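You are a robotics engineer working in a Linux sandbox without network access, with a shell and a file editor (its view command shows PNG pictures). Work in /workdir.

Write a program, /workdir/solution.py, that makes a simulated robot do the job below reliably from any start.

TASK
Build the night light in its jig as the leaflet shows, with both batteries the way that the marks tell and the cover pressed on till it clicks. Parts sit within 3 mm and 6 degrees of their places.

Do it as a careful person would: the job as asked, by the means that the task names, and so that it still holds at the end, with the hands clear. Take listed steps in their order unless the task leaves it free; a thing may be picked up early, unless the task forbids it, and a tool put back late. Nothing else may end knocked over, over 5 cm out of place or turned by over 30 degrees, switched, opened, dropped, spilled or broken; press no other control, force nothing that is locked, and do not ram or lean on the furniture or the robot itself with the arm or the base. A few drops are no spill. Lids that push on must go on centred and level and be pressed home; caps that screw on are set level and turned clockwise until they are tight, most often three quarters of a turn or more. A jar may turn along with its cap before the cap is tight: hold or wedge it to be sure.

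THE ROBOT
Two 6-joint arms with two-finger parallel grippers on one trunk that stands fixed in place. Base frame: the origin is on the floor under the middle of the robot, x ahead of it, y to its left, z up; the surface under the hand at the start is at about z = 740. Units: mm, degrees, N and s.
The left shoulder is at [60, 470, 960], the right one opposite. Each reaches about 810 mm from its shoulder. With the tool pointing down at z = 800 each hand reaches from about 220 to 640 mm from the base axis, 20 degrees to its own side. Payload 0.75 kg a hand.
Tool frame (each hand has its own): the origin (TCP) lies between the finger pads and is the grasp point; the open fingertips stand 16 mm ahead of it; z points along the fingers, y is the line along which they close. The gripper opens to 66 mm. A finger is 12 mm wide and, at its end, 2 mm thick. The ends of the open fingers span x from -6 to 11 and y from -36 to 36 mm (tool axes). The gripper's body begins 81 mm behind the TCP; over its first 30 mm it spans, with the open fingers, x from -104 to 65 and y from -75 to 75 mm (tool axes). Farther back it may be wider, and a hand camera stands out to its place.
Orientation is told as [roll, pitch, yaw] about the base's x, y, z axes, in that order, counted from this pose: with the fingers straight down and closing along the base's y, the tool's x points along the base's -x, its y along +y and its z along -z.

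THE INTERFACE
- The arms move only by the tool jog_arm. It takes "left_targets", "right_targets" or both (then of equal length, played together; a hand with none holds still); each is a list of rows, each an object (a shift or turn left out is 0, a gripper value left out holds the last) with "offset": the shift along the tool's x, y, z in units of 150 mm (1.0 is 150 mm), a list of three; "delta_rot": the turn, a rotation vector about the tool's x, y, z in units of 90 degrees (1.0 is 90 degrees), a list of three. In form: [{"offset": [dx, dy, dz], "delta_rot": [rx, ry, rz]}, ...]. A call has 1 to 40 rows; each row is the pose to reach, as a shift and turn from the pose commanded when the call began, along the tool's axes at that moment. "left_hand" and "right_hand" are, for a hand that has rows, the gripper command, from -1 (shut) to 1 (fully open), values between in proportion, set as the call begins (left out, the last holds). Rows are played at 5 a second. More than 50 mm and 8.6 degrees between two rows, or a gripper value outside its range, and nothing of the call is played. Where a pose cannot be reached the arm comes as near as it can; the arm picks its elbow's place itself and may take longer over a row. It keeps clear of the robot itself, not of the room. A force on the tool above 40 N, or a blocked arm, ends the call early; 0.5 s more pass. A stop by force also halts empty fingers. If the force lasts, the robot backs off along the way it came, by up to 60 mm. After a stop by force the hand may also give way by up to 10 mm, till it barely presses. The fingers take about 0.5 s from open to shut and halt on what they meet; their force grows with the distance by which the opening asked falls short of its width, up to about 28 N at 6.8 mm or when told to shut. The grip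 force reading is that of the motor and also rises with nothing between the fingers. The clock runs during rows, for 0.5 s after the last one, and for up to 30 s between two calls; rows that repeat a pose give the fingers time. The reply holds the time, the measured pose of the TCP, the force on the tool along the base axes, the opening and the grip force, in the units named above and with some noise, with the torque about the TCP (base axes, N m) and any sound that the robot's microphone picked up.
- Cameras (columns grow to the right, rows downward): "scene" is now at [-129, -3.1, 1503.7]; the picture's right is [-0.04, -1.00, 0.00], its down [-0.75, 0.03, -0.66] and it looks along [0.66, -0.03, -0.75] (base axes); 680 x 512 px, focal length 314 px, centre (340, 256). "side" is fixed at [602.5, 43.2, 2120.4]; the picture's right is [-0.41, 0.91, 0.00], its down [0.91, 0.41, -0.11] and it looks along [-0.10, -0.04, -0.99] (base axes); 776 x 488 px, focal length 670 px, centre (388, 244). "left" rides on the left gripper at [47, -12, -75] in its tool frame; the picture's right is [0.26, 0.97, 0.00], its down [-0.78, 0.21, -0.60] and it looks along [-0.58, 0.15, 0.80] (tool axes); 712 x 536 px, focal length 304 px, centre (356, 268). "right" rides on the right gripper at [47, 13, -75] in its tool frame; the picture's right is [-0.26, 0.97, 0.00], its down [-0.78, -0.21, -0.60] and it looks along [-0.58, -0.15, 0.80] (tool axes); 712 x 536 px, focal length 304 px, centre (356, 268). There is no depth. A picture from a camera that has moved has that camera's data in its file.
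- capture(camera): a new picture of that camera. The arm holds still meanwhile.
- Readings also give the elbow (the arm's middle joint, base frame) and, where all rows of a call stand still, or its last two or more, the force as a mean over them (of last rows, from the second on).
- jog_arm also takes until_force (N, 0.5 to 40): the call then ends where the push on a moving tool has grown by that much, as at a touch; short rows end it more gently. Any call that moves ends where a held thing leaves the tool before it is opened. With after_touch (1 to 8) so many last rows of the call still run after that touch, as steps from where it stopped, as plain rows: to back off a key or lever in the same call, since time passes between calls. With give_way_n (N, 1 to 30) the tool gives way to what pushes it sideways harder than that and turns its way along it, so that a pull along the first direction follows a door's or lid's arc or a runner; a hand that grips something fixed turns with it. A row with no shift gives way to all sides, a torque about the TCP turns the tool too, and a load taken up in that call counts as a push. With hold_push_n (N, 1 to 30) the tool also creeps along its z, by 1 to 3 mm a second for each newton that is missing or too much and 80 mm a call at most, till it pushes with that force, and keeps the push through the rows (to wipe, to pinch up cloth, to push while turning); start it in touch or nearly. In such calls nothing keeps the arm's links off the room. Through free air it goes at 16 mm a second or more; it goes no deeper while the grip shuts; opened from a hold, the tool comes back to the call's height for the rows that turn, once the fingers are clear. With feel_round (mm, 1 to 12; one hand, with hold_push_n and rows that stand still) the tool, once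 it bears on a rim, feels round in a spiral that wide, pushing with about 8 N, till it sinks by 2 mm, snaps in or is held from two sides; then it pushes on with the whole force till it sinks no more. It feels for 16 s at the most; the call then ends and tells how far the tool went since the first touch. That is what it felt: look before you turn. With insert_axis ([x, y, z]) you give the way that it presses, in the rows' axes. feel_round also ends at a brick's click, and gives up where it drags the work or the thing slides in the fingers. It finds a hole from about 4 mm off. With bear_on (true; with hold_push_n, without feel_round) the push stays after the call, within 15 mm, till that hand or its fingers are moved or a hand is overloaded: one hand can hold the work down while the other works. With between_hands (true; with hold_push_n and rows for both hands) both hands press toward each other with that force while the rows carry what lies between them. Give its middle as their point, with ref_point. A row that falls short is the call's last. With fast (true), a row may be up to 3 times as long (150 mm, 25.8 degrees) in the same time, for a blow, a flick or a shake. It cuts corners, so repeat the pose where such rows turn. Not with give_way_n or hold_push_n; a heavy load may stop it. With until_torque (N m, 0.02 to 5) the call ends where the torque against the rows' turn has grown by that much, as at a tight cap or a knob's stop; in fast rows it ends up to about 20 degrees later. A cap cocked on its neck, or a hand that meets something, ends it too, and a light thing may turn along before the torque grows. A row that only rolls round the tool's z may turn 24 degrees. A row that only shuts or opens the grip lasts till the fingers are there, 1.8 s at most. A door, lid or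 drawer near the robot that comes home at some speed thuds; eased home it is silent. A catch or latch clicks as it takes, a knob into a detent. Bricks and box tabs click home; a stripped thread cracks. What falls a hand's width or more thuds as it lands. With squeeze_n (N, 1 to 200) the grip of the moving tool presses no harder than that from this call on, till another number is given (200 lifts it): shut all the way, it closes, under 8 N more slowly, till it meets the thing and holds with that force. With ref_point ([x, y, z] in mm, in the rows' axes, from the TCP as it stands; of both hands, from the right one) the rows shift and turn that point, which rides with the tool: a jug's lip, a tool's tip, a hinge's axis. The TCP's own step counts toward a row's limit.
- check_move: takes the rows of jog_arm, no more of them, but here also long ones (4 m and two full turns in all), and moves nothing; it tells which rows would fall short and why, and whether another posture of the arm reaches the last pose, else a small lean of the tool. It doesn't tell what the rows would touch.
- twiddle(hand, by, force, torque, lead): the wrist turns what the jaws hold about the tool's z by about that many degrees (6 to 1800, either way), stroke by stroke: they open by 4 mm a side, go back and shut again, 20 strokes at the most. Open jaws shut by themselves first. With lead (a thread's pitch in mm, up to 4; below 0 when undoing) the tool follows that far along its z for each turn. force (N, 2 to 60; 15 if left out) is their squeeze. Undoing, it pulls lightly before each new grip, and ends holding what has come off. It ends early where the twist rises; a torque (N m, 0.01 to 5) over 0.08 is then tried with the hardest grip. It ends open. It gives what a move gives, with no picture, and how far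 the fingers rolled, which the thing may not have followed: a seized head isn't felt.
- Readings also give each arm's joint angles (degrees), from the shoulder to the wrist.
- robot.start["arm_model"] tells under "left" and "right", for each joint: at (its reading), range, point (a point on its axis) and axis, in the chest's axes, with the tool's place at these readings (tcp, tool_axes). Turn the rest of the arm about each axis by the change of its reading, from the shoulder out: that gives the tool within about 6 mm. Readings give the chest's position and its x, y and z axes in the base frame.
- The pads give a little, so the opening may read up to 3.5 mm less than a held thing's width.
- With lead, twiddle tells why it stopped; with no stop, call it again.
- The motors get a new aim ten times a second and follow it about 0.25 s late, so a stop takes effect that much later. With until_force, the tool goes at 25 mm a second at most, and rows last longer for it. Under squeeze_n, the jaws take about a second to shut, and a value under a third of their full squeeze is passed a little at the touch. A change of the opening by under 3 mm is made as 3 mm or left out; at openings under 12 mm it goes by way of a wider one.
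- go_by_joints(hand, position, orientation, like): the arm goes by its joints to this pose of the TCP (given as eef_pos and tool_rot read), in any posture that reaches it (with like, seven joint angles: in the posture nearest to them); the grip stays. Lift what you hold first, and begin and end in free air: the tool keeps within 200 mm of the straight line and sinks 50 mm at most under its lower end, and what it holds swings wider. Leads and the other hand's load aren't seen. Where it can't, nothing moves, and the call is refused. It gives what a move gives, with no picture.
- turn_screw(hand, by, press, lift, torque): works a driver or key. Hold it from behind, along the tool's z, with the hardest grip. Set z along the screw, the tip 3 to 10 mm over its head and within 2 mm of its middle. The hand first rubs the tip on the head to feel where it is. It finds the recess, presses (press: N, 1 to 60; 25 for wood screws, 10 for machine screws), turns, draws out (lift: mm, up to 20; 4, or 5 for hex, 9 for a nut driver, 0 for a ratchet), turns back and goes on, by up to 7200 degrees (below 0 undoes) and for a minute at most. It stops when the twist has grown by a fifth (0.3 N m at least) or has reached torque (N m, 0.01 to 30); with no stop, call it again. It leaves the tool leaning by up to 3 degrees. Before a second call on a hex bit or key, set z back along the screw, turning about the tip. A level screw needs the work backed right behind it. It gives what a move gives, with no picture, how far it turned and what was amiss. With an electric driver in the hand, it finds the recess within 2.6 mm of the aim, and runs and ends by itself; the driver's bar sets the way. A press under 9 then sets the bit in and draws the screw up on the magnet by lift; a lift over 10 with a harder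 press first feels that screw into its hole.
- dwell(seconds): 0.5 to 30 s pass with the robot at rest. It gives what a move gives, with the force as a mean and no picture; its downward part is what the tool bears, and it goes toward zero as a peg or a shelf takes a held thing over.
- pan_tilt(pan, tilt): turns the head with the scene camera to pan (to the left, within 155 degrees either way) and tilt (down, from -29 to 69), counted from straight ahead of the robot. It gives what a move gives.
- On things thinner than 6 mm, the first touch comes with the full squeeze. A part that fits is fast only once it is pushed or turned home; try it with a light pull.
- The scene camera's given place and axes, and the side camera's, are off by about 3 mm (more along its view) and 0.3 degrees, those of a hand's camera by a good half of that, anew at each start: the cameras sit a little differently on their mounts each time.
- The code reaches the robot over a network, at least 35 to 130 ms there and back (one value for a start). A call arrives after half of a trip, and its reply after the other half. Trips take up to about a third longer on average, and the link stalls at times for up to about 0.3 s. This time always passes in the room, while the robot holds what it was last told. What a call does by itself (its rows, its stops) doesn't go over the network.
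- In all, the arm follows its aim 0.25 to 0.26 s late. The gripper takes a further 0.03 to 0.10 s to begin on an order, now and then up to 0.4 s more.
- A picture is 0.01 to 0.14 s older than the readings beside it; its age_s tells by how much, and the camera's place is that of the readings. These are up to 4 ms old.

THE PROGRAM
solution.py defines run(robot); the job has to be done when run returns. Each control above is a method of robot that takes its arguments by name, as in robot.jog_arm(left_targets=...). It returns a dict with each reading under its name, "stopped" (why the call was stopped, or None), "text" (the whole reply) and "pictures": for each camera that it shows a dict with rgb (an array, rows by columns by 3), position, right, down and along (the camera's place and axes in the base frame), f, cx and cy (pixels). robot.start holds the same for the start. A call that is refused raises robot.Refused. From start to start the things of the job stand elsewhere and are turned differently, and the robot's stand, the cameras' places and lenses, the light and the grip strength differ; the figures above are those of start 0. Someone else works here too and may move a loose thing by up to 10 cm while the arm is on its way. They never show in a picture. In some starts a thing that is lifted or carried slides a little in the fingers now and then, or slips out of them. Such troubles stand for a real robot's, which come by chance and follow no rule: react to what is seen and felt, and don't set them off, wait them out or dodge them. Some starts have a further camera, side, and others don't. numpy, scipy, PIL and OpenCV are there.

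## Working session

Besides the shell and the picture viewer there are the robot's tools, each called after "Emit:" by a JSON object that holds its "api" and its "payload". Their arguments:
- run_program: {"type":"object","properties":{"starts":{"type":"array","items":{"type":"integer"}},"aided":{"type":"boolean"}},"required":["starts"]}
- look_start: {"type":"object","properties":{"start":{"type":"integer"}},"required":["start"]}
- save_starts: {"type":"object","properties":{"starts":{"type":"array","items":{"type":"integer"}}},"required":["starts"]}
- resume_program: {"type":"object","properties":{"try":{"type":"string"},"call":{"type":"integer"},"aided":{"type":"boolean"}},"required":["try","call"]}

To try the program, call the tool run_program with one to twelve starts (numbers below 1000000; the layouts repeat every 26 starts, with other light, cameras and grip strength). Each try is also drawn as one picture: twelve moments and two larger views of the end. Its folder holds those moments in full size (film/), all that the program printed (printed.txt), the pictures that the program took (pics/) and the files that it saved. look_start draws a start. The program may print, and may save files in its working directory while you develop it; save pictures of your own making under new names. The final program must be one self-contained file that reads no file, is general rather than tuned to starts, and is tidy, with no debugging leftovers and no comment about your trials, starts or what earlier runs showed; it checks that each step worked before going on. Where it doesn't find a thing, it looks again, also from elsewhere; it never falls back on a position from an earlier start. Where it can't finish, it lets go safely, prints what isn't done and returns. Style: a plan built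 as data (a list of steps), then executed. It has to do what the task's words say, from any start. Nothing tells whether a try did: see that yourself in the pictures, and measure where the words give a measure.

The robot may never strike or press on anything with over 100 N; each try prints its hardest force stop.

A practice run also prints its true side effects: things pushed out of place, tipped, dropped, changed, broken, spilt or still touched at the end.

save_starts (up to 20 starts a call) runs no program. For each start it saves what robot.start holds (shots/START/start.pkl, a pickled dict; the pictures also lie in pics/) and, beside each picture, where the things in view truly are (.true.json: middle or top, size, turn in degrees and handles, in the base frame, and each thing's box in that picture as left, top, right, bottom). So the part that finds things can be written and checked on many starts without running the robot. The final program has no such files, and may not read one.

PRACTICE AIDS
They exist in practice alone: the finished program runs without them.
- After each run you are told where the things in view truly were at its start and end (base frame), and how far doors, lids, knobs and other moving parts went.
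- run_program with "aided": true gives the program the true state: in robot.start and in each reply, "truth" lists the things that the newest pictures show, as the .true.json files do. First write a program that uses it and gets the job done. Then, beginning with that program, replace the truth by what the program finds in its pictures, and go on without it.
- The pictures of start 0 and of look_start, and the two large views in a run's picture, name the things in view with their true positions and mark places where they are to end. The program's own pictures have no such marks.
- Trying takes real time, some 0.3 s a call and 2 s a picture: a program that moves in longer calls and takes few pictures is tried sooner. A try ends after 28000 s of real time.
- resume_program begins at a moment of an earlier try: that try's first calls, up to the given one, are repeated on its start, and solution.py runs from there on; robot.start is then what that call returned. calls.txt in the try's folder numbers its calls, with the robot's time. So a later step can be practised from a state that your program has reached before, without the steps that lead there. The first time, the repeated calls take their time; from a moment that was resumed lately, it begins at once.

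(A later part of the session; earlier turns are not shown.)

```bash
cd /workdir && ls && wc -l src/*.py && cat build.py && cat src/a_geom.py src/b_things.py
```

```text
an11.py
an11b.py
an14.py
an4.py
an_n.py
an_t.py
base.py
build.py
core.py
dev.py
dev_extra.py
exp.py
lg.py
mont.py
offline.py
old
ov.py
pics
plot.py
runs
sh.sh
shots
solution.py
src
start0
t_all.sh
t_dbg.py
t_hunt.py
t_plan.py
v
view_starts.py
vis.py
  186 src/a_geom.py
  166 src/b_things.py
  193 src/c_vision.py
  227 src/d_arms.py
  101 src/e_belief.py
  189 src/f_eyes.py
  225 src/g_planner.py
  103 src/h_hands.py
  152 src/i_builder.py
 1542 total
import sys,glob
s=''.join(open(f).read() for f in sorted(glob.glob('/workdir/src/*.py')))
open('/workdir/core.py','w').write(s)
if len(sys.argv)>1:
    if sys.argv[1]!='final': s+='\n\nDEV=dict(%s)\n'%','.join(sys.argv[2:])+open('/workdir/dev.py').read()
    open('/workdir/solution.py','w').write(s)
"""Builds the night light: two batteries, the light bar, the cover and three panes, in the leaflet's order.

The head camera finds the things roughly. The hand cameras then match shape models to the edges that they
see, and one Kalman filter holds the poses of all things together with the errors of both arms. While one
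hand sets a part, the other hand's camera watches from the far side.
"""
from dataclasses import dataclass
from functools import lru_cache
from itertools import permutations, product
from types import SimpleNamespace

import cv2
import numpy as np
from scipy.spatial.transform import Rotation

# ---------------------------------------------------------------- geometry (mm, degrees)

X, Y, Z = np.eye(3)


def turn(vector):
    return Rotation.from_rotvec(vector, degrees=True).as_matrix()


def frame(position=(0, 0, 0), axes=np.eye(3)):
    pose = np.eye(4)
    pose[:3, :3], pose[:3, 3] = axes, position
    return pose


def inv(pose):
    return frame(-pose[:3, :3].T @ pose[:3, 3], pose[:3, :3].T)


def apply(pose, points):
    return np.asarray(points, float) @ pose[:3, :3].T + pose[:3, 3]


def to_twist(pose):
    return np.r_[pose[:3, 3], Rotation.from_matrix(pose[:3, :3]).as_rotvec(degrees=True)]


def from_twist(twist):
    return frame(twist[:3], turn(twist[3:]))


def swing(axis, degrees):
    """Turns about the x, y or z axis (0, 1, 2) for any array of angles."""
    angle = np.radians(degrees)
    pose = np.tile(np.eye(4), np.shape(angle) + (1, 1))
    i, j = (axis + 1) % 3, (axis + 2) % 3
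    pose[..., i, i] = pose[..., j, j] = np.cos(angle)
    pose[..., j, i], pose[..., i, j] = np.sin(angle), -np.sin(angle)
    return pose


def placed(x, y, z, yaw=0.0):
    return frame((x, y, z)) @ swing(2, yaw)


def raised(pose, rise):
    return frame(rise * Z) @ pose


def adjoint(pose):
    """Carries a small twist from a frame to the one in which that frame's pose is given."""
    axes = pose[:3, :3]
    return np.block([[axes, np.radians(np.cross(pose[:3, 3], axes.T).T)], [np.zeros((3, 3)), axes]])


def spread(*deviations):
    return np.diag(np.square(deviations, dtype=float))


def unit(vector):
    return vector / np.maximum(np.linalg.norm(vector, axis=-1, keepdims=True), 1e-12)


def apart(a, b):
    """Distance and angle between two poses."""
    twist = to_twist(inv(a) @ b)
    return np.linalg.norm(twist[:3]), np.linalg.norm(twist[3:])


def heading(pose):
    return np.degrees(np.arctan2(pose[1, 0], pose[0, 0]))


# ---------------------------------------------------------------- shapes

# Colours as shares of the table's white, and how far brightness (as a logarithm) and hue may stray.
PAINTS = {
    "table": ((0.85, 0.85, 0.85), 0.45, 0.045),
    "wood": ((0.82, 0.63, 0.37), 0.45, 0.045),
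    "black": ((0.19, 0.19, 0.20), 0.55, 0.05),
    "red": ((0.95, 0.33, 0.26), 0.5, 0.12),
    "white": ((0.95, 0.95, 0.95), 0.4, 0.05),
    "metal": ((0.62, 0.60, 0.60), 0.6, 0.05),
    "brown": ((0.48, 0.32, 0.25), 0.5, 0.045),
    "slot": ((0.10, 0.08, 0.06), 0.6, 0.08),
    "cell": ((0.17, 0.46, 0.28), 0.55, 0.07),
    "led": ((0.98, 0.80, 0.25), 0.35, 0.09),
    "green": ((0.30, 0.56, 0.26), 0.5, 0.06),
    "blue": ((0.22, 0.38, 0.75), 0.5, 0.08),
    "yellow": ((0.95, 0.77, 0.18), 0.45, 0.06),
    "glow": ((1.05, 1.02, 0.94), 0.1, 0.013),
    "steel": ((0.67, 0.61, 0.56), 0.16, 0.02),
    "paper": ((0.95, 0.95, 0.95), 0.14, 0.03),
    "finger": ((0.19, 0.19, 0.19), 0.7, 0.05),
    "unknown": ((0.5, 0.5, 0.5), 1e3, 1e3),
}
PAINT = {name: index for index, name in enumerate(PAINTS)}


class Solid:
    """A convex body between two rings of corners."""

    def __init__(self, low, high, paint, traced=True):
        n = len(low)
        self.corners = np.vstack([low, high]).astype(float)
        self.paint, self.traced = PAINT[paint], traced
        low, high = self.corners[:n], self.corners[n:]
        i, j = np.arange(n), (np.arange(n) + 1) % n
        caps = [np.cross(ring, ring[j]).sum(0) for ring in (low, high)]
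        normals = unit(np.vstack([np.cross(high[j] - low, high - low[j]), caps]))
        anchors = np.vstack([(low + low[j] + high + high[j]) / 4, low[0], high[0]])
        self.centre = self.corners.mean(0)
        self.radius = np.linalg.norm(self.corners - self.centre, axis=1).max()
        self.normals = normals * np.sign(np.sum(normals * (anchors - self.centre), 1))[:, None]
        self.offsets = (self.normals @ self.corners.T).max(1)
        self.edges = self.corners[np.vstack([np.c_[i, j], np.c_[i, j] + n, np.c_[i, i + n]])]
        self.faces = np.vstack([np.c_[i, i * 0 + n], np.c_[i, i * 0 + n + 1], np.c_[(i - 1) % n, i]])

    def cast(self, origin, rays):
        """How far along each unit ray the solid begins."""
        slope = rays @ self.normals.T
        reach = (self.offsets - self.normals @ origin) / np.where(np.abs(slope) < 1e-12, 1e-12, slope)
        enter = np.where(slope < 0, reach, 0).max(1)
        leave = np.where(slope >= 0, reach, np.inf).min(1)
        return np.where(enter < leave, enter, np.inf)

    def outline(self, eye):
        """The edges that may show from the eye: contours and sharp creases."""
        front = (self.normals @ eye > self.offsets)[self.faces]
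        sharp = np.sum(self.normals[self.faces[:, 0]] * self.normals[self.faces[:, 1]], 1) < 0.8
        return np.flatnonzero((front[:, 0] != front[:, 1]) | (front.all(1) & sharp))

    def clearance(self, points):
        """A lower bound of each point's distance; below zero inside."""
        return (points @ self.normals.T - self.offsets).max(-1)


def prism(outline, axis, start, end, paint, traced=True):
    rings = [np.insert(np.asarray(outline, float), axis, level, axis=1) for level in (start, end)]
    return Solid(*rings, paint, traced)


def box(x, y, length, width, bottom, top, paint, traced=True):
    outline = np.array([[-1, -1], [1, -1], [1, 1], [-1, 1]]) * [length / 2, width / 2] + [x, y]
    return prism(outline, 2, bottom, top, paint, traced)


def mark(x, y, length, width, level, paint):
    return box(x, y, length, width, level - 0.02, level + 0.02, paint)


def circle(a, b, radius, corners=12):
    angles = np.arange(corners) * 2 * np.pi / corners
    return np.c_[a + radius * np.cos(angles), b + radius * np.sin(angles)]


def cast(scene, eye, rays):
    """Distance and paint of what each ray meets first in a list of (solids, pose)."""
    depth, paint = np.full(len(rays), np.inf), np.full(len(rays), PAINT["unknown"])
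    for solids, pose in scene:
        origin, local = apply(inv(pose), eye), rays @ pose[:3, :3]
        towards = np.array([solid.centre for solid in solids]) - origin
        slack = np.sum(towards ** 2, 1) - np.array([solid.radius for solid in solids]) ** 2
        near = (towards @ local.T > np.sqrt(np.maximum(slack, 0))[:, None]) | (slack <= 0)[:, None]
        for solid, chosen in zip(solids, near):
            chosen = np.flatnonzero(chosen)
            if len(chosen):
                distance = solid.cast(origin, local[chosen])
                first = distance < depth[chosen]
                depth[chosen[first]], paint[chosen[first]] = distance[first], solid.paint
    return depth, paint


# ---------------------------------------------------------------- the things of the job
# Each has x along its length, -y to its front and z up from its underside (a battery: from its axis).

TABLE_TOP = 740.0
WORK_AREA = (250, 900, -520, 560)


@dataclass
class Kind:
    solids: list            # what the cameras see
    hull: list              # what the arms keep clear of
    signs: tuple = ()       # for the search: (paint, whether it is there, points)
    yaws: tuple = ()        # the turns that the search tries
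    pitch: float = 8.0      # the search's grid
    blur: float = 0.0       # detail finer than this is averaged for the search
    level: float = 0.0      # its usual height over the table
    holds: tuple = ()       # where the fingertips may go: (along, height, turn about z, width, cost)
    margins: tuple = ()     # how much wider than that the fingers may open: (mm, cost)
    picks: tuple = ()       # how the hand may be turned against it at a pick: (poses, costs)
    puts: tuple = ()        # how it may be turned against its seat at a put
    two_ended: bool = True  # whether it is the same when turned end for end
    entry: float = 0.0      # how far over its seat it first meets the guides
    headroom: float = 0.0   # the rise that frees it from its seat, and the open fingers from it
    tolerance: tuple = ()   # how well it has to be lined up with its seat


def grid(xs, ys, z):
    return np.array(list(product(xs, ys, [z])), float)


def around(length, width, z):
    """Points on the four sides of a rectangle."""
    shares = np.linspace(-0.4, 0.4, 4)
    return np.vstack([grid(shares * length, (-width / 2, width / 2), z),
                      grid((-length / 2, length / 2), shares * width, z)])


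def stances(rolls, ends=(0,), pivot=0.0, edge=0.0):
    """Turns end for end, and rolls (degrees, cost) about the length at the height pivot.

    They lift the part so that a point which lies edge to its side does not sink.
    """
    rolls = [(0, 0.0)] + [(sign * angle, cost) for angle, cost in rolls for sign in (-1, 1)]
    poses = [placed(0, 0, pivot + edge * np.sin(np.radians(abs(roll))), end) @ swing(0, roll) @ frame(-pivot * Z)
             for end, (roll, _) in product(ends, rolls)]
    return np.array(poses), np.array([cost for _, cost in rolls] * len(ends))


def plus_mark(x, y):
    return [mark(x, y, 6.8, 1.65, 18, "red"), mark(x, y, 1.65, 6.8, 18, "red")]


def jig_kind():
    rim = [box(0, side * 36.73, 209.5, 16.25, 0, 12, "wood") for side in (-1, 1)]
    rim += [box(side * 95.13, 0, 19.25, 57.2, 0, 12, "wood") for side in (-1, 1)]
    chassis = [box(0, 0, 157, 43, 4, 18, "black")]
    chassis += [prism(circle(x, 0, radius), 2, 18, top, "black")
                for x in (-68, 68) for radius, top in ((5, 33), (1.9, 41.5))]
    chassis += [box(x, 0, 5.5, 13, 18, 29, "unknown", False) for x in (-57.8, 0, 57.8)]
    chassis += [box(x, y, 6, 3, 18, 25, "black", False) for x in (-48, -10, 10, 48) for y in (-8.8, 8.8)]
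    signs = (("black", True, grid(np.linspace(-72, 72, 8), (-19, 19), 15)),
             ("wood", True, around(190, 74, 12)), ("wood", False, around(236, 116, 6)))
    return Kind(rim + [box(0, 0, 171, 57.2, 4, 12, "black")] + chassis,
                [box(0, 0, 210, 90, 0, 12, "wood")] + chassis, signs, FACING_ROBOT, 5)


def tray_kind():
    board = [box(0, 0, 199.5, 229.4, 0, 8, "wood")]
    fittings = [box(x, 0, 8, 40, 8, 16, "wood", False) for x in (-40, 40)]
    fittings += [box(x, y, 6, 4, 8, 13, "wood", False) for x in (-63, -26, 26, 63) for y in (-84, -65)]
    signs = (("wood", True, around(180, 210, 8)), ("wood", False, around(222, 254, 4)))
    return Kind(board + fittings, board + fittings, signs, FACING_ROBOT, 6)


def rack_kind():
    board = [box(0, 0, 140, 179.5, 0, 17.7, "wood")]
    signs = (("wood", True, np.vstack([around(128, 160, 18), grid((-40, 0, 40), (-80, -72), 18)])),
             ("wood", False, around(170, 212, 6)), ("black", False, grid((-40, 0, 40), (-40, 0, 40), 18)))
    return Kind(board, board, signs, FACING_ROBOT, 6)


def leaflet_kind():
    def on_sheet(points):
        return np.array([(u, 0.446 * v, 0.895 * v) for u, v in points])
    stand = [prism([(-4, 0), (130, 270), (140, 270), (196, 0)], 0, -213, 213, "unknown", False)]
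    ink = [(-170, 234), (-135, 222), (-100, 210), (-20, 222), (25, 208), (135, 210), (-150, 148), (-115, 138),
           (0, 120), (0, 152), (135, 120), (135, 148), (-133, 32), (-133, 62), (-15, 44), (18, 30), (3, 75),
           (85, 48), (135, 48), (185, 48)]
    blank = [(u, v) for u in (-186, -82, -50, 52, 88, 184) for v in (118, 150)]
    blank += [(u, v) for u in (-180, -90, -50, 52) for v in (30, 60)] + [(u, 290) for u in (20, 100, 180)]
    return Kind(stand, stand, (("paper", False, on_sheet(ink)), ("paper", True, on_sheet(blank))), FACING_ROBOT)


def battery_kind():
    solids = [prism(circle(0, 0, 7, 24), 0, -25, 9, "cell"), prism(circle(0, 0, 7, 24), 0, 9, 24, "white"),
              prism(circle(0, 0, 6.4), 0, -25.02, -24.98, "unknown", False)]
    signs = (("cell", True, grid(np.linspace(-21, 5, 7), (-2, 2), 3)),
             ("cell", False, np.vstack([grid((-18, -8, 2), (-13, 13), 0), grid((-33, 17), (-3, 3), 0)])))
    holds = [(x, z, 0, 14, (x / 9) ** 2 + cost) for x in range(-16, 17, 4) for z, cost in ((-4.8, 0), (-3, 1.5))]
    holds += [(0, z, 90, 50, 3 + cost) for z, cost in ((-4.8, 0), (-3, 0.5))]
    rolls = ((6, 0.3), (12, 1.0), (18, 3), (25, 8), (33, 14))
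    return Kind(solids, [prism(circle(0, 0, 7.1, 16), 0, -25, 25, "cell")], signs, tuple(range(0, 360, 10)), 2.5,
                level=7, holds=holds, margins=((11, 0), (6, 1.5)),
                picks=stances(rolls, edge=2), puts=stances(rolls, edge=7), two_ended=False, entry=11, headroom=30,
                tolerance=(0.4, 0.8, 1, 10, 2, 1.5))


def bar_kind():
    body = [box(0, 0, 152, 36, 0, 7, "metal")]
    face = [mark(0, 0, 112.5, 32.2, 7, "white")]
    face += [mark((i - 3.5) * 13.72 - 0.4, j * 10.88, 8.1, 5.4, 7.03, "led") for i in range(8) for j in (-1, 0, 1)]
    face += [prism(circle(x, 0, 2.8), 2, 6.98, 7.02, "unknown") for x in (-68, 68)]
    signs = (("glow", True, grid(np.linspace(-46, 46, 7), (-7, 7), 7)), ("steel", True, grid((-66, 66), (-9, 0, 9), 7)),
             ("glow", False, around(134, 50, 7)))
    holds = [(x, z, 0, 36, (x / 32) ** 2 + cost) for x in range(-56, 57, 8) for z, cost in ((-2, 0), (1.5, 0.5))]
    return Kind(body + face, body, signs, tuple(range(0, 180, 6)), 4, blur=3.5, level=14, holds=holds, margins=((11, 0), (6, 1)),
                picks=stances(((3, 0.5), (6, 2), (10, 6)), pivot=3.5),
                puts=stances(((2, 2), (4, 9)), (0, 180), edge=18), entry=9, headroom=28,
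                tolerance=(0.35, 0.35, 1, 2, 0.8, 0.3))


def cover_kind():
    body = [box(0, 0, 170, 56, 0, 42.4, "brown")]
    slots = [mark(0, y, 91.7, 4, 42.4, "slot") for y in (-12, 0, 12)]
    signs = (("brown", True, grid(np.linspace(-74, 74, 8), (-20, 20), 40)),
             ("brown", False, np.vstack([around(236, 130, 22), around(210, 104, 22)])))
    holds = [(x, z, 0, 56, (x / 36) ** 2 + cost) for x in range(-72, 73, 8) for z, cost in ((20, 0), (25, 0.5))]
    return Kind(body + slots, body, signs, tuple(range(0, 180, 6)), 6, level=3, holds=holds, margins=((10, 0),),
                picks=stances(((3, 0.6), (6, 2.5), (10, 7), (14, 12), (18, 20), (22, 30)), pivot=25),
                puts=stances(((2, 2), (4, 9)), (0, 180), edge=28), entry=7, headroom=48,
                tolerance=(0.35, 0.35, 1, 1.5, 0.8, 0.3))


def pane_kind(top_edge, paint):
    """A pane from its upper outline, counted from the shoulders over its tab."""
    top_edge = np.array(top_edge, float) + [0, TAB_DEPTH]
    solids = [prism(np.vstack([[[60, TAB_DEPTH], [-60, TAB_DEPTH]], top_edge]), 1, -1.5, 1.5, paint),
              prism([(-45, 0), (45, 0), (45, TAB_DEPTH), (-45, TAB_DEPTH)], 1, -1.5, 1.5, paint)]
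    holds = [(x, np.interp(x, *top_edge.T) - depth, 0, 3, (x / 30) ** 2 + (40 - depth) / 25)
             for x in range(-50, 51, 10) for depth in (16, 24, 32, 40) if np.interp(x, *top_edge.T) - depth > 22]
    return Kind(solids, solids, holds=holds, margins=((17, 0),), picks=stances(((2, 0.5), (4, 2), (6, 8)), pivot=6),
                puts=stances(((2, 2), (4, 8))), two_ended=False, entry=TAB_DEPTH, headroom=50,
                tolerance=(0.4, 0.25, 1, 1.5, 0.8, 0.3))


FACING_ROBOT = tuple(range(-126, -53, 3))
TAB_DEPTH = 12.0
BAYS = (-29, 29)
MARK_REACH, MARK_SIDE = 17.8, 14.7
BATTERIES = ("first battery", "second battery")
PANES = ("meadow pane", "mountain pane", "sun pane")
FIXTURES = ("jig", "tray", "rack")
RACK_SLOTS = [placed(0, y, 17.7 - TAB_DEPTH) for y in (-65, 0, 65)]
ROOM = [box(600, 0, 1200, 1800, TABLE_TOP - 30, TABLE_TOP, "table", False),
        box(0, 0, 380, 1100, 0, 835, "unknown", False)]


def make_kinds():
    arc = np.radians(np.linspace(180, 0, 25))
    return {"jig": jig_kind(), "tray": tray_kind(), "rack": rack_kind(), "leaflet": leaflet_kind(),
            "light bar": bar_kind(), "cover": cover_kind(), **dict.fromkeys(BATTERIES, battery_kind()),
            "meadow pane": pane_kind([(x, 48.1 - 16.3 * (x / 60) ** 2) for x in range(-60, 61, 12)], "green"),
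            "mountain pane": pane_kind([(-60, 42.5), (-14, 81.2), (0, 86.1), (14, 81.2), (60, 42.5)], "blue"),
            "sun pane": pane_kind(np.c_[60 * np.cos(arc), 64.2 + 60 * np.sin(arc)], "yellow")}
```

```bash
cd /workdir && cat src/c_vision.py src/d_arms.py
```

```text
# ---------------------------------------------------------------- seeing

def tone(rgb):
    """Brightness and two hue values of white-balanced colours."""
    total = np.maximum(rgb.sum(-1), 0) + 0.25
    red, green, blue = np.moveaxis(rgb, -1, 0)
    return np.stack([np.log(total), (red - green) / total, (green - blue) / total], -1)


TONES = tone(np.array([colour for colour, _, _ in PAINTS.values()]))
PALE = np.isin(list(PAINTS), ("table", "white", "metal", "unknown"))
SPREADS = np.array([(light, hue, hue) for _, light, hue in PAINTS.values()])


def mismatch(tones, paint):
    return np.sum(((tones - TONES[paint]) / SPREADS[paint]) ** 2, -1)


def table_white(rgb):
    """The colour of the brighter part of the table, which fills much of every picture."""
    pixels = rgb[::4, ::4].reshape(-1, 3).astype(float)
    pixels = pixels[pixels.sum(1) > np.percentile(pixels.sum(1), 55)]
    grey = np.ptp(pixels, axis=1) / pixels.max(1)
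    return np.percentile(pixels[grey <= np.percentile(grey, 60)], 60, axis=0)


class View:
    """A picture with its lens; all geometry here is in the camera's frame."""

    def __init__(self, picture, white=None):
        self.pose = frame(picture["position"], Rotation.from_matrix(
            np.c_[picture["right"], picture["down"], picture["along"]]).as_matrix())
        self.f, self.centre = picture["f"], np.array([picture["cx"], picture["cy"]]) - 0.5
        self.white = table_white(picture["rgb"]) if white is None else white
        self.rgb = cv2.GaussianBlur((picture["rgb"] / self.white).astype(np.float32), (0, 0), 0.6)
        self.size = np.array(self.rgb.shape[1::-1])

    def project(self, points):
        return self.centre + self.f * points[..., :2] / np.maximum(points[..., 2:], 1e-3)

    def rays(self, pixels):
        flat = (pixels - self.centre) / self.f
        return unit(np.concatenate([flat, np.ones_like(flat[..., :1])], -1))

    def inside(self, pixels, margin=3):
        return np.all((pixels > margin) & (pixels < self.size - 1 - margin), -1)

    def colours(self, pixels):
        grid = pixels.astype(np.float32).reshape(-1, pixels.shape[-2], 2)
        found = cv2.remap(self.rgb, grid, None, cv2.INTER_LINEAR, borderMode=cv2.BORDER_REPLICATE)
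        return found.reshape(pixels.shape[:-1] + (3,))

    def trace(self, solids, pose, others, spacing=4.0):
        """Points on the visible edges of a shape, with their normals and the paints on both sides."""
        eye = inv(pose)[:3, 3]
        ends = np.vstack([solid.edges[solid.outline(eye)] for solid in solids if solid.traced])
        seen = apply(pose, ends)
        length = np.linalg.norm(ends[:, 1] - ends[:, 0], axis=1) * self.f / np.maximum(seen[..., 2].mean(1), 60)
        counts = np.clip(np.round(length / spacing), 1, 120).astype(int)
        edge = np.repeat(np.arange(len(ends)), counts)
        share = (np.arange(len(edge)) - (np.cumsum(counts) - counts)[edge] + 0.5) / counts[edge]
        along = ends[edge, 1] - ends[edge, 0]
        points = ends[edge, 0] + share[:, None] * along
        seen = apply(pose, points)
        pixels = self.project(seen)
        tangent = self.project(apply(pose, points + 1e-3 * along)) - pixels
        weight = np.minimum(np.linalg.norm(tangent, axis=1) * 1e3 / counts[edge] / spacing, 1)
        keep = (seen[:, 2] > 15) & self.inside(pixels, 4) & (weight > 0.15)
        points, seen, pixels, weight = points[keep], seen[keep], pixels[keep], weight[keep]
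        normals = unit(tangent[keep] @ [[0, 1], [-1, 0]])
        probes = pixels + np.array([0, -0.4, 0.4, -1.8, 1.8])[:, None, None] * normals
        depth, paint = cast([(solids, pose)] + others, np.zeros(3), self.rays(probes).reshape(-1, 3))
        depth, paint = depth.reshape(5, -1), paint.reshape(5, -1)
        keep = (depth[0] > np.linalg.norm(seen, axis=1) - 0.5) & (paint[1] != paint[2])
        keep &= (paint[1] == paint[3]) & (paint[2] == paint[4])
        if solids[0].paint != PAINT["finger"]:
            keep &= np.all(paint != PAINT["finger"], 0)
        return points[keep], pixels[keep], normals[keep], paint[1:3, keep], weight[keep]

    def search(self, pixels, normals, paints, reach):
        """Along each normal, the offset of the best edge between the two paints, and its merit."""
        pace = 0.5 if reach < 12 else 1.0
        side, slope = int(2 / pace), int(1 / pace)
        steps = np.arange(-round(reach / pace) - side, round(reach / pace) + side + 1) * pace
        line = pixels[:, None] + steps[:, None] * normals[:, None]
        tangent = (normals @ [[0, 1], [-1, 0]])[:, None]
        profile = sum(self.colours(line + k * tangent) for k in (-1, 0, 1)) / 3
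        change = np.linalg.norm(np.roll(profile, -slope, 1) - np.roll(profile, slope, 1), axis=2)
        tones = tone(profile)
        before, after = tones[:, :-2 * side], tones[:, 2 * side:]
        first, second = paints[0][:, None], paints[1][:, None]
        misfit = [np.minimum(mismatch(here, paint), np.where(paint == PAINT["table"], 4, 99))
                  + 2 * (paint == PAINT["unknown"]) for here, paint in ((before, first), (after, second))]
        wanted = unit((TONES[second] - TONES[first]) * [1, 6, 6])
        agree = np.sum(unit((after - before) * [1, 6, 6]) * wanted, -1)
        agree = np.where((first == PAINT["unknown"]) | (second == PAINT["unknown"]), 1, np.clip(agree + 0.3, 0, 1))
        lower, middle, upper = (change[:, side + k:len(steps) - side + k] for k in (-1, 0, 1))
        merit = (middle >= lower) * (middle > upper) * middle ** 2 / (middle ** 2 + 0.1 ** 2)
        merit *= agree * np.exp(-(misfit[0] + misfit[1]) / 10) * self.inside(line[:, side:-side], 1)
        best = np.arange(len(pixels)), np.argmax(merit * np.exp(-(steps[side:-side] / reach) ** 2), 1)
        bend = np.minimum(lower[best] - 2 * middle[best] + upper[best], -1e-6)
        shift = np.clip(0.5 * (lower[best] - upper[best]) / bend, -0.5, 0.5)
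        return steps[side:-side][best[1]] + pace * shift, merit[best]


class Fit:
    """The pose of a shape in a picture, drawn from a guess toward the edges that are seen.

    share tells how much of its clear outline was found and count at how many points; expected is that
    outline's length in points. knowledge and pull are the normal equations of the edges alone.
    """

    def __init__(self, view, solids, guess, doubt, others):
        """doubt is the guess's covariance, as a twist in the shape's frame."""
        self.pose, self.share, self.count, self.expected, self.surprise = guess, 0.0, 0.0, 0.0, 0.0
        trust = np.linalg.inv(doubt)
        for reach in self.reaches(view, solids, doubt):
            points, pixels, normals, paints, weight = view.trace(solids, self.pose, others, 4 + reach / 6)
            if len(points) < 6:
                self.share = self.count = 0.0
                return
            offsets, merit = view.search(pixels, normals, paints, reach)
            targets = pixels + offsets[:, None] * normals
            for width in np.array([0.6, 0.4, 0.25, 0.2]) * reach:
                seen = apply(self.pose, points)
                error = np.sum((targets - view.project(seen)) * normals, 1)
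                slopes = self.slopes(view, points, normals)
                worth = weight * merit / (1 + (error / max(width, 0.7)) ** 2) ** 2 / (0.8 + reach / 8) ** 2
                self.knowledge, pull = slopes.T * worth @ slopes, slopes.T @ (worth * error)
                step = np.linalg.solve(self.knowledge + trust, pull - trust @ to_twist(inv(guess) @ self.pose))
                self.pose, self.pull = self.pose @ from_twist(step), pull - self.knowledge @ step
            clear = weight * ~(PALE[paints[0]] & PALE[paints[1]])
            self.count, self.expected = np.sum(clear * (np.abs(error) < 1.2) * (merit > 0.15)), clear.sum()
            self.share = self.count / max(self.expected, 1)
        moved = to_twist(inv(guess) @ self.pose)
        self.surprise = np.sqrt(moved @ trust @ moved)

    def slopes(self, view, points, normals):
        """How far each point moves along its normal in the picture, for a twist of the shape."""
        seen = apply(self.pose, points)
        depth = np.maximum(seen[:, 2:], 30)
        shift = np.c_[normals, -np.sum(normals * seen[:, :2], 1) / depth[:, 0]] * view.f / depth @ self.pose[:3, :3]
        return np.c_[shift, np.radians(np.cross(points, shift))]

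    def reaches(self, view, solids, doubt):
        """Search widths in pixels, from what the doubt allows down to a narrow one."""
        corners = np.vstack([solid.corners for solid in solids if solid.traced])
        corners = corners[view.inside(view.project(apply(self.pose, corners)), -80)]
        if not len(corners):
            return []
        slopes = np.vstack([self.slopes(view, corners, np.tile(way, (len(corners), 1))) for way in np.eye(2)])
        widest = np.clip(2.5 * np.sqrt(np.percentile(np.sum(slopes @ doubt * slopes, 1), 80)), 6, 60)
        return np.geomspace(widest, 3, int(np.log(widest / 3) / 0.45) + 2)


def hunt(view, camera, kind, hidden):
    """The likeliest places of a kind of thing on the table, each with its misfit from 0 to 1.

    hidden marks the pixels that show something else and so tell nothing.
    """
    x0, x1, y0, y1 = WORK_AREA
    xs, ys = np.arange(x0, x1, kind.pitch), np.arange(y0, y1, kind.pitch)
    centres, back = grid(xs, ys, TABLE_TOP + kind.level), inv(camera)
    blur = kind.blur * view.f * max(-camera[2, 2], 0.6) / (camera[2, 3] - TABLE_TOP)
    tones = tone(cv2.GaussianBlur(view.rgb, (0, 0), blur) if blur else view.rgb)
    misfits = {paint: np.pad(np.where(hidden, 0.5, np.clip(mismatch(tones, PAINT[paint]) / 8 - 0.25, 0, 1)), 1,
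                             constant_values=0.5) for paint, _, _ in kind.signs}

    def misfit(paint, present, points):
        pixels = np.clip(np.round(view.project(apply(back, points))) + 1, 0, view.size + 1).astype(int)
        found = misfits[paint][pixels[..., 1], pixels[..., 0]]
        return found if present else 1 - found

    paint, present, points = kind.signs[0]
    near = (misfit(paint, present, centres + points[:, 2].mean() * Z) < 0.4).reshape(len(xs), -1).astype(np.uint8)
    span = 2 * int(np.linalg.norm(points[:, :2], axis=1).min() / kind.pitch) + 5
    centres = centres[cv2.dilate(near, np.ones((span, span), np.uint8)).ravel() > 0]
    weights = [1.0] + [1 / (len(kind.signs) - 1)] * (len(kind.signs) - 1)
    costs = np.array([sum(weight / 2 * misfit(paint, present, centres[:, None] + apply(swing(2, yaw), points)).mean(1)
                          for weight, (paint, present, points) in zip(weights, kind.signs)) for yaw in kind.yaws])
    places = []
    while len(places) < 3 and costs.size and costs.min() < 0.42:
        yaw, best = np.unravel_index(np.argmin(costs), costs.shape)
        nearby = np.linalg.norm(centres - centres[best], axis=1) < 20
        turned = (np.array(kind.yaws) - kind.yaws[yaw] + 90) % 180 - 90
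        same_way = np.abs((np.array(kind.yaws) - kind.yaws[yaw] + 180) % 360 - 180) < (181 if kind.two_ended else 30)
        weight = np.maximum(costs[yaw, best] + 0.03 - costs[:, nearby], 0) * (same_way & (np.abs(turned) < 30))[:, None]
        weight /= weight.sum()
        places.append((costs[yaw, best], placed(*weight.sum(0) @ centres[nearby], kind.yaws[yaw] + weight.sum(1) @ turned)))
        costs[:, nearby] = 1
    return places


# ---------------------------------------------------------------- the arms

SIDES = {"left": 1, "right": -1}
OTHER = {"left": "right", "right": "left"}
SHOULDER = np.array([60.0, 470.0, 960.0])
UPPER_ARM, FOREARM, HAND = np.array([60.0, 0.0, 300.0]), 300.0, 199.7
UPPER_LENGTH, BEND = np.linalg.norm(UPPER_ARM), np.degrees(np.arctan2(UPPER_ARM[0], UPPER_ARM[2]))
JOINT_AXES = (2, 1, 1, 2, 1, 2)
LINKS = [frame(shift) for shift in (0 * Z, UPPER_ARM, FOREARM * Z, 0 * Z, 0 * Z, HAND * Z)]
LOWEST = np.array([-120, -100, BEND + 8, -150, 10, -174])
HIGHEST = np.array([120, 69.8, 170, 150, 125, 174])
FRICTION = np.array([0.28, 0.9, 0.35, 0.2, 0.15, 0.25])
LEARNING = np.array([0.7, 0.7, 0.7, 0.4, 0.4, 0.4])
TOOL_DOWN = np.diag([-1.0, 1.0, -1.0])
PARKED = np.array([0.0, 0.0, 95.0, 0.0, 85.0, 0.0])


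class Trouble(Exception):
    """A step went wrong in a way that a fresh try may mend."""


def joint_signs(side):
    return np.array([-SIDES[side], 1, 1, -SIDES[side], 1, -SIDES[side]])


def links(side, joints):
    """The frame of each joint and, last, of the tool."""
    pose, frames = frame(SHOULDER * [1, SIDES[side], 1]), []
    for axis, angle, link in zip(JOINT_AXES, np.moveaxis(joints * joint_signs(side), -1, 0), LINKS):
        frames.append(pose @ swing(axis, angle))
        pose = frames[-1] @ link
    return frames + [pose]


def tool_at(side, joints):
    return links(side, joints)[-1]


def joint_slopes(side, joints, pose):
    """The twist of a frame that rides on the tool, for one degree of each joint."""
    back = inv(pose)
    return np.array([adjoint(back @ link)[:, 3 + axis] for link, axis in zip(links(side, joints), JOINT_AXES)]).T \
        * joint_signs(side)


def joints_for(side, tool):
    """The elbow-up posture for any array of tool poses; the elbow is straight where they are out of reach."""
    x, y, z = np.moveaxis(tool[..., :3, 3] - HAND * tool[..., :3, 2] - SHOULDER * [1, SIDES[side], 1], -1, 0)
    cosine = (x * x + y * y + z * z - UPPER_LENGTH ** 2 - FOREARM ** 2) / (2 * UPPER_LENGTH * FOREARM)
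    elbow = np.arccos(np.clip(cosine, -1, 1))
    pitch = np.arctan2(np.hypot(x, y), z) - np.arctan2(FOREARM * np.sin(elbow), UPPER_LENGTH + FOREARM * np.cos(elbow))
    azimuth, pitch, elbow = np.degrees([np.arctan2(y, x), pitch, elbow])
    rest = np.swapaxes(swing(2, azimuth) @ swing(1, pitch + elbow), -1, -2) @ tool
    wrist = np.degrees([np.arctan2(rest[..., 1, 2], rest[..., 0, 2]), np.arccos(np.clip(rest[..., 2, 2], -1, 1)),
                        np.arctan2(rest[..., 2, 1], -rest[..., 2, 0])])
    return np.stack([azimuth, pitch - BEND, elbow + BEND, *wrist], -1) * joint_signs(side)


def strain(joints):
    """How near postures are to the joints' ends and to singular postures; infinite when too near."""
    turn_, shoulder, elbow, roll, wrist, twist = np.moveaxis(joints, -1, 0)
    nearness = np.stack([(np.abs(turn_) - 90) / 25, (shoulder - 63) / 6.3, (BEND + 36 - elbow) / 20, (elbow - 140) / 25,
                         (np.abs(roll) - 80) / 45, (40 - wrist) / 22, (wrist - 100) / 20, (np.abs(twist) - 150) / 18])
    return np.where(nearness.max(0) > 1, np.inf, 3 * np.sum(np.maximum(nearness, 0) ** 2, 0))


def sag(side, joints):
    """How far the arm's weight draws each joint beyond its command."""
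    elbow, tool = (np.linalg.norm(link[:2, 3] - SHOULDER[:2] * [1, SIDES[side]]) for link in links(side, joints)[2::4])
    return np.array([0, 1.65 * tool / 665, 0.45 * (tool - elbow) / 370, 0, 0, 0])


def read_tool(reply, side):
    axes = Rotation.from_euler("xyz", reply[f"{side}_tool_rot"], degrees=True).as_matrix() @ TOOL_DOWN
    return frame(reply[f"{side}_eef_pos"], axes)


def sharpen(side, joints, tool):
    """Joint readings refined by the finer reading of the tool's pose."""
    weights = np.array([10, 10, 10, 25, 25, 25])
    rough = tool_at(side, joints)
    slopes = weights[:, None] * joint_slopes(side, joints, rough)
    return joints + np.linalg.solve(slopes.T @ slopes + 1000 * np.eye(6), slopes.T @ (weights * to_twist(inv(rough) @ tool)))


def between(side, start, end, pace):
    """Postures from start (left out) to end, so close that the tool goes at most pace mm or pace / 4 degrees."""
    tools = tool_at(side, np.linspace(start, end, 9))
    way = np.max([apart(a, b) for a, b in zip(tools, tools[1:])], 0) * [8, 32]
    return np.linspace(start, end, int(max(*way, 4 * np.abs(end - start).max()) / pace) + 2)[1:]


FINGER_SECTIONS = ((16, -2, 8, 0.25, 1.95), (-30, -17.7, 17.5, 4.4, 21.2), (-42, -21, 28, 6, 32), (-80, -21, 28, 8, 32))
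GRIPPER_BLOCKS = ((0, 0, 66, 150, -112, -81), (0, 0, 66, 80, -170, -112), (-72, 0, 80, 48, -140, -95),
                  (52, 0, 28, 50, -100, -68))


@lru_cache(maxsize=64)
def finger_solids(gap):
    rings = np.array([[(x, y + gap / 2, z) for x, y in ((x1, y0), (x1, y1), (x0, y1), (x0, y0))]
                      for z, x0, x1, y0, y1 in FINGER_SECTIONS])
    return [Solid(rings[k] * [1, side, 1], rings[k + 1] * [1, side, 1], "finger", k == 0)
            for side in (-1, 1) for k in range(3)]


GRIPPER_BODY = [box(*block, "finger", False) for block in GRIPPER_BLOCKS]


def skin(solids, spacing):
    """Points along the edges of solids."""
    ends = np.vstack([solid.edges for solid in solids])
    points = np.vstack([np.linspace(a, b, int(np.linalg.norm(b - a) / spacing) + 2) for a, b in ends])
    return np.unique(np.round(points, 1), axis=0)


def gripper_points():
    """Points on the shut gripper, their shifts for 1 mm of opening, and the berth that each needs."""
    fingers = finger_solids(0)
    moving = np.vstack([skin(fingers[::3], 4), skin(fingers[1::3] + fingers[2::3], 14)])
    points = np.vstack([moving, skin(GRIPPER_BODY, 14), grid(range(-20, 21, 20), range(-60, 61, 15), -81)])
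    shifts = np.sign(points) * Y / 2 * (np.arange(len(points)) < len(moving))[:, None]
    return points, shifts, np.interp(points[:, 2], (-80, -30, 16), (5, 2, 0))


class Arm:
    """One arm: its readings, and commands that make up for the sag and the friction of its joints.

    drag tells for each joint which way it went last; bias corrects the friction for both ways.
    """

    def __init__(self, side):
        self.side, self.aim, self.joints, self.gap = side, None, None, None
        self.drag, self.bias = np.zeros(6), np.zeros((2, 6))

    def read(self, reply):
        joints = np.delete(reply[f"{self.side}_joint angles"], 2)
        self.joints = sharpen(self.side, joints, read_tool(reply, self.side))
        self.gap = reply[f"{self.side}_finger_gap"]

    def command(self, posture):
        bias = self.bias.mean(0) + self.drag * (self.bias[1] - self.bias[0]) / 2
        return np.clip(posture - sag(self.side, posture) + FRICTION * self.drag + bias, LOWEST, HIGHEST)

    def commands(self, postures):
        """The joint commands that lead through these postures."""
        commands = []
        for last, posture in zip([self.joints, *postures], postures):
            self.drag = np.clip(self.drag + (posture - last) / (0.03 + 0.05 * FRICTION), -1, 1)
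            commands.append(self.command(posture))
        return commands

    def learn(self, posture, moved):
        """After a move through free air, takes up a part of what these joints fell short."""
        ways = np.array([self.drag < 0, self.drag > 0]) & moved
        self.bias = np.clip(self.bias + ways * LEARNING * (posture - self.joints), -0.4 - FRICTION, 0.4 + FRICTION)


class Arms:
    """The robot's calls."""

    def __init__(self, robot):
        self.robot, self.arms = robot, {side: Arm(side) for side in SIDES}
        self.take(robot.start)

    def __getitem__(self, side):
        return self.arms[side]

    def take(self, reply):
        self.reply = reply
        for arm in self.arms.values():
            arm.read(reply)

    def go(self, side, posture):
        """Goes by the joints, through free air; this also makes the commanded pose known."""
        arm = self[side]
        command = arm.commands([posture])[0]
        aim = tool_at(side, command)
        angles = Rotation.from_matrix(aim[:3, :3] @ TOOL_DOWN).as_euler("xyz", degrees=True)
        self.take(self.robot.go_by_joints(hand=side, position=aim[:3, 3].tolist(), orientation=angles.tolist(),
                                          like=np.insert(command, 2, 0).tolist()))
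        arm.aim = aim

    def follow(self, side, postures, pace=32):
        arm = self[side]
        commands = arm.commands(postures)
        commands += commands[-1:]
        commands = np.vstack([between(side, a, b, pace) for a, b in zip([joints_for(side, arm.aim), *commands], commands)])
        for first in range(0, len(commands), 40):
            self.jog(side, tool_at(side, commands[first:first + 40]))

    def nudge(self, side, change, learn=True):
        """A small move, in which the joints that have no change keep their commands."""
        arm, moved = self[side], change != 0
        posture, last = arm.joints + change, joints_for(side, arm.aim)
        arm.drag = np.where(moved, np.sign(change), arm.drag)
        command = np.where(moved, arm.command(posture), last)
        self.jog(side, tool_at(side, np.vstack([between(side, last, command, 14), command])))
        if learn:
            arm.learn(posture, moved)

    def jog(self, side, aims, **options):
        arm = self[side]
        twists = [to_twist(inv(arm.aim) @ aim) for aim in aims]
        rows = [{"offset": (twist[:3] / 150).tolist(), "delta_rot": (twist[3:] / 90).tolist()} for twist in twists]
        self.take(self.robot.jog_arm(**{f"{side}_targets": rows}, **options))
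        arm.aim = aims[-1]
        if "commanded pose is now" in self.reply["text"]:
            arm.aim = read_tool(self.reply, side)
        if self.reply["stopped"]:
            raise Trouble(f"the {side} arm was stopped: {self.reply['stopped']}")

    def push(self, side, force, seconds, **options):
        """Bears down with a force, along the way in which the shoulder yields; the commanded pose is then unknown."""
        arm = self[side]
        axis = unit(joint_slopes(side, arm.joints, tool_at(side, arm.joints))[:3, 1])
        rows = [{"offset": [0, 0, 0], "delta_rot": [0, 0, 0]}] * int(5 * seconds)
        self.take(self.robot.jog_arm(**{f"{side}_targets": rows}, hold_push_n=force, insert_axis=axis.tolist(), **options))

    def relax(self, side):
        """Takes the load off an arm where it stands."""
        self[side].drag = np.zeros(6)
        self.go(side, self[side].joints)

    def grip(self, side, gap):
        self.jog(side, [self[side].aim] * 3, **{f"{side}_hand": float(np.clip(gap / 33 - 1, -1, 1))})
```

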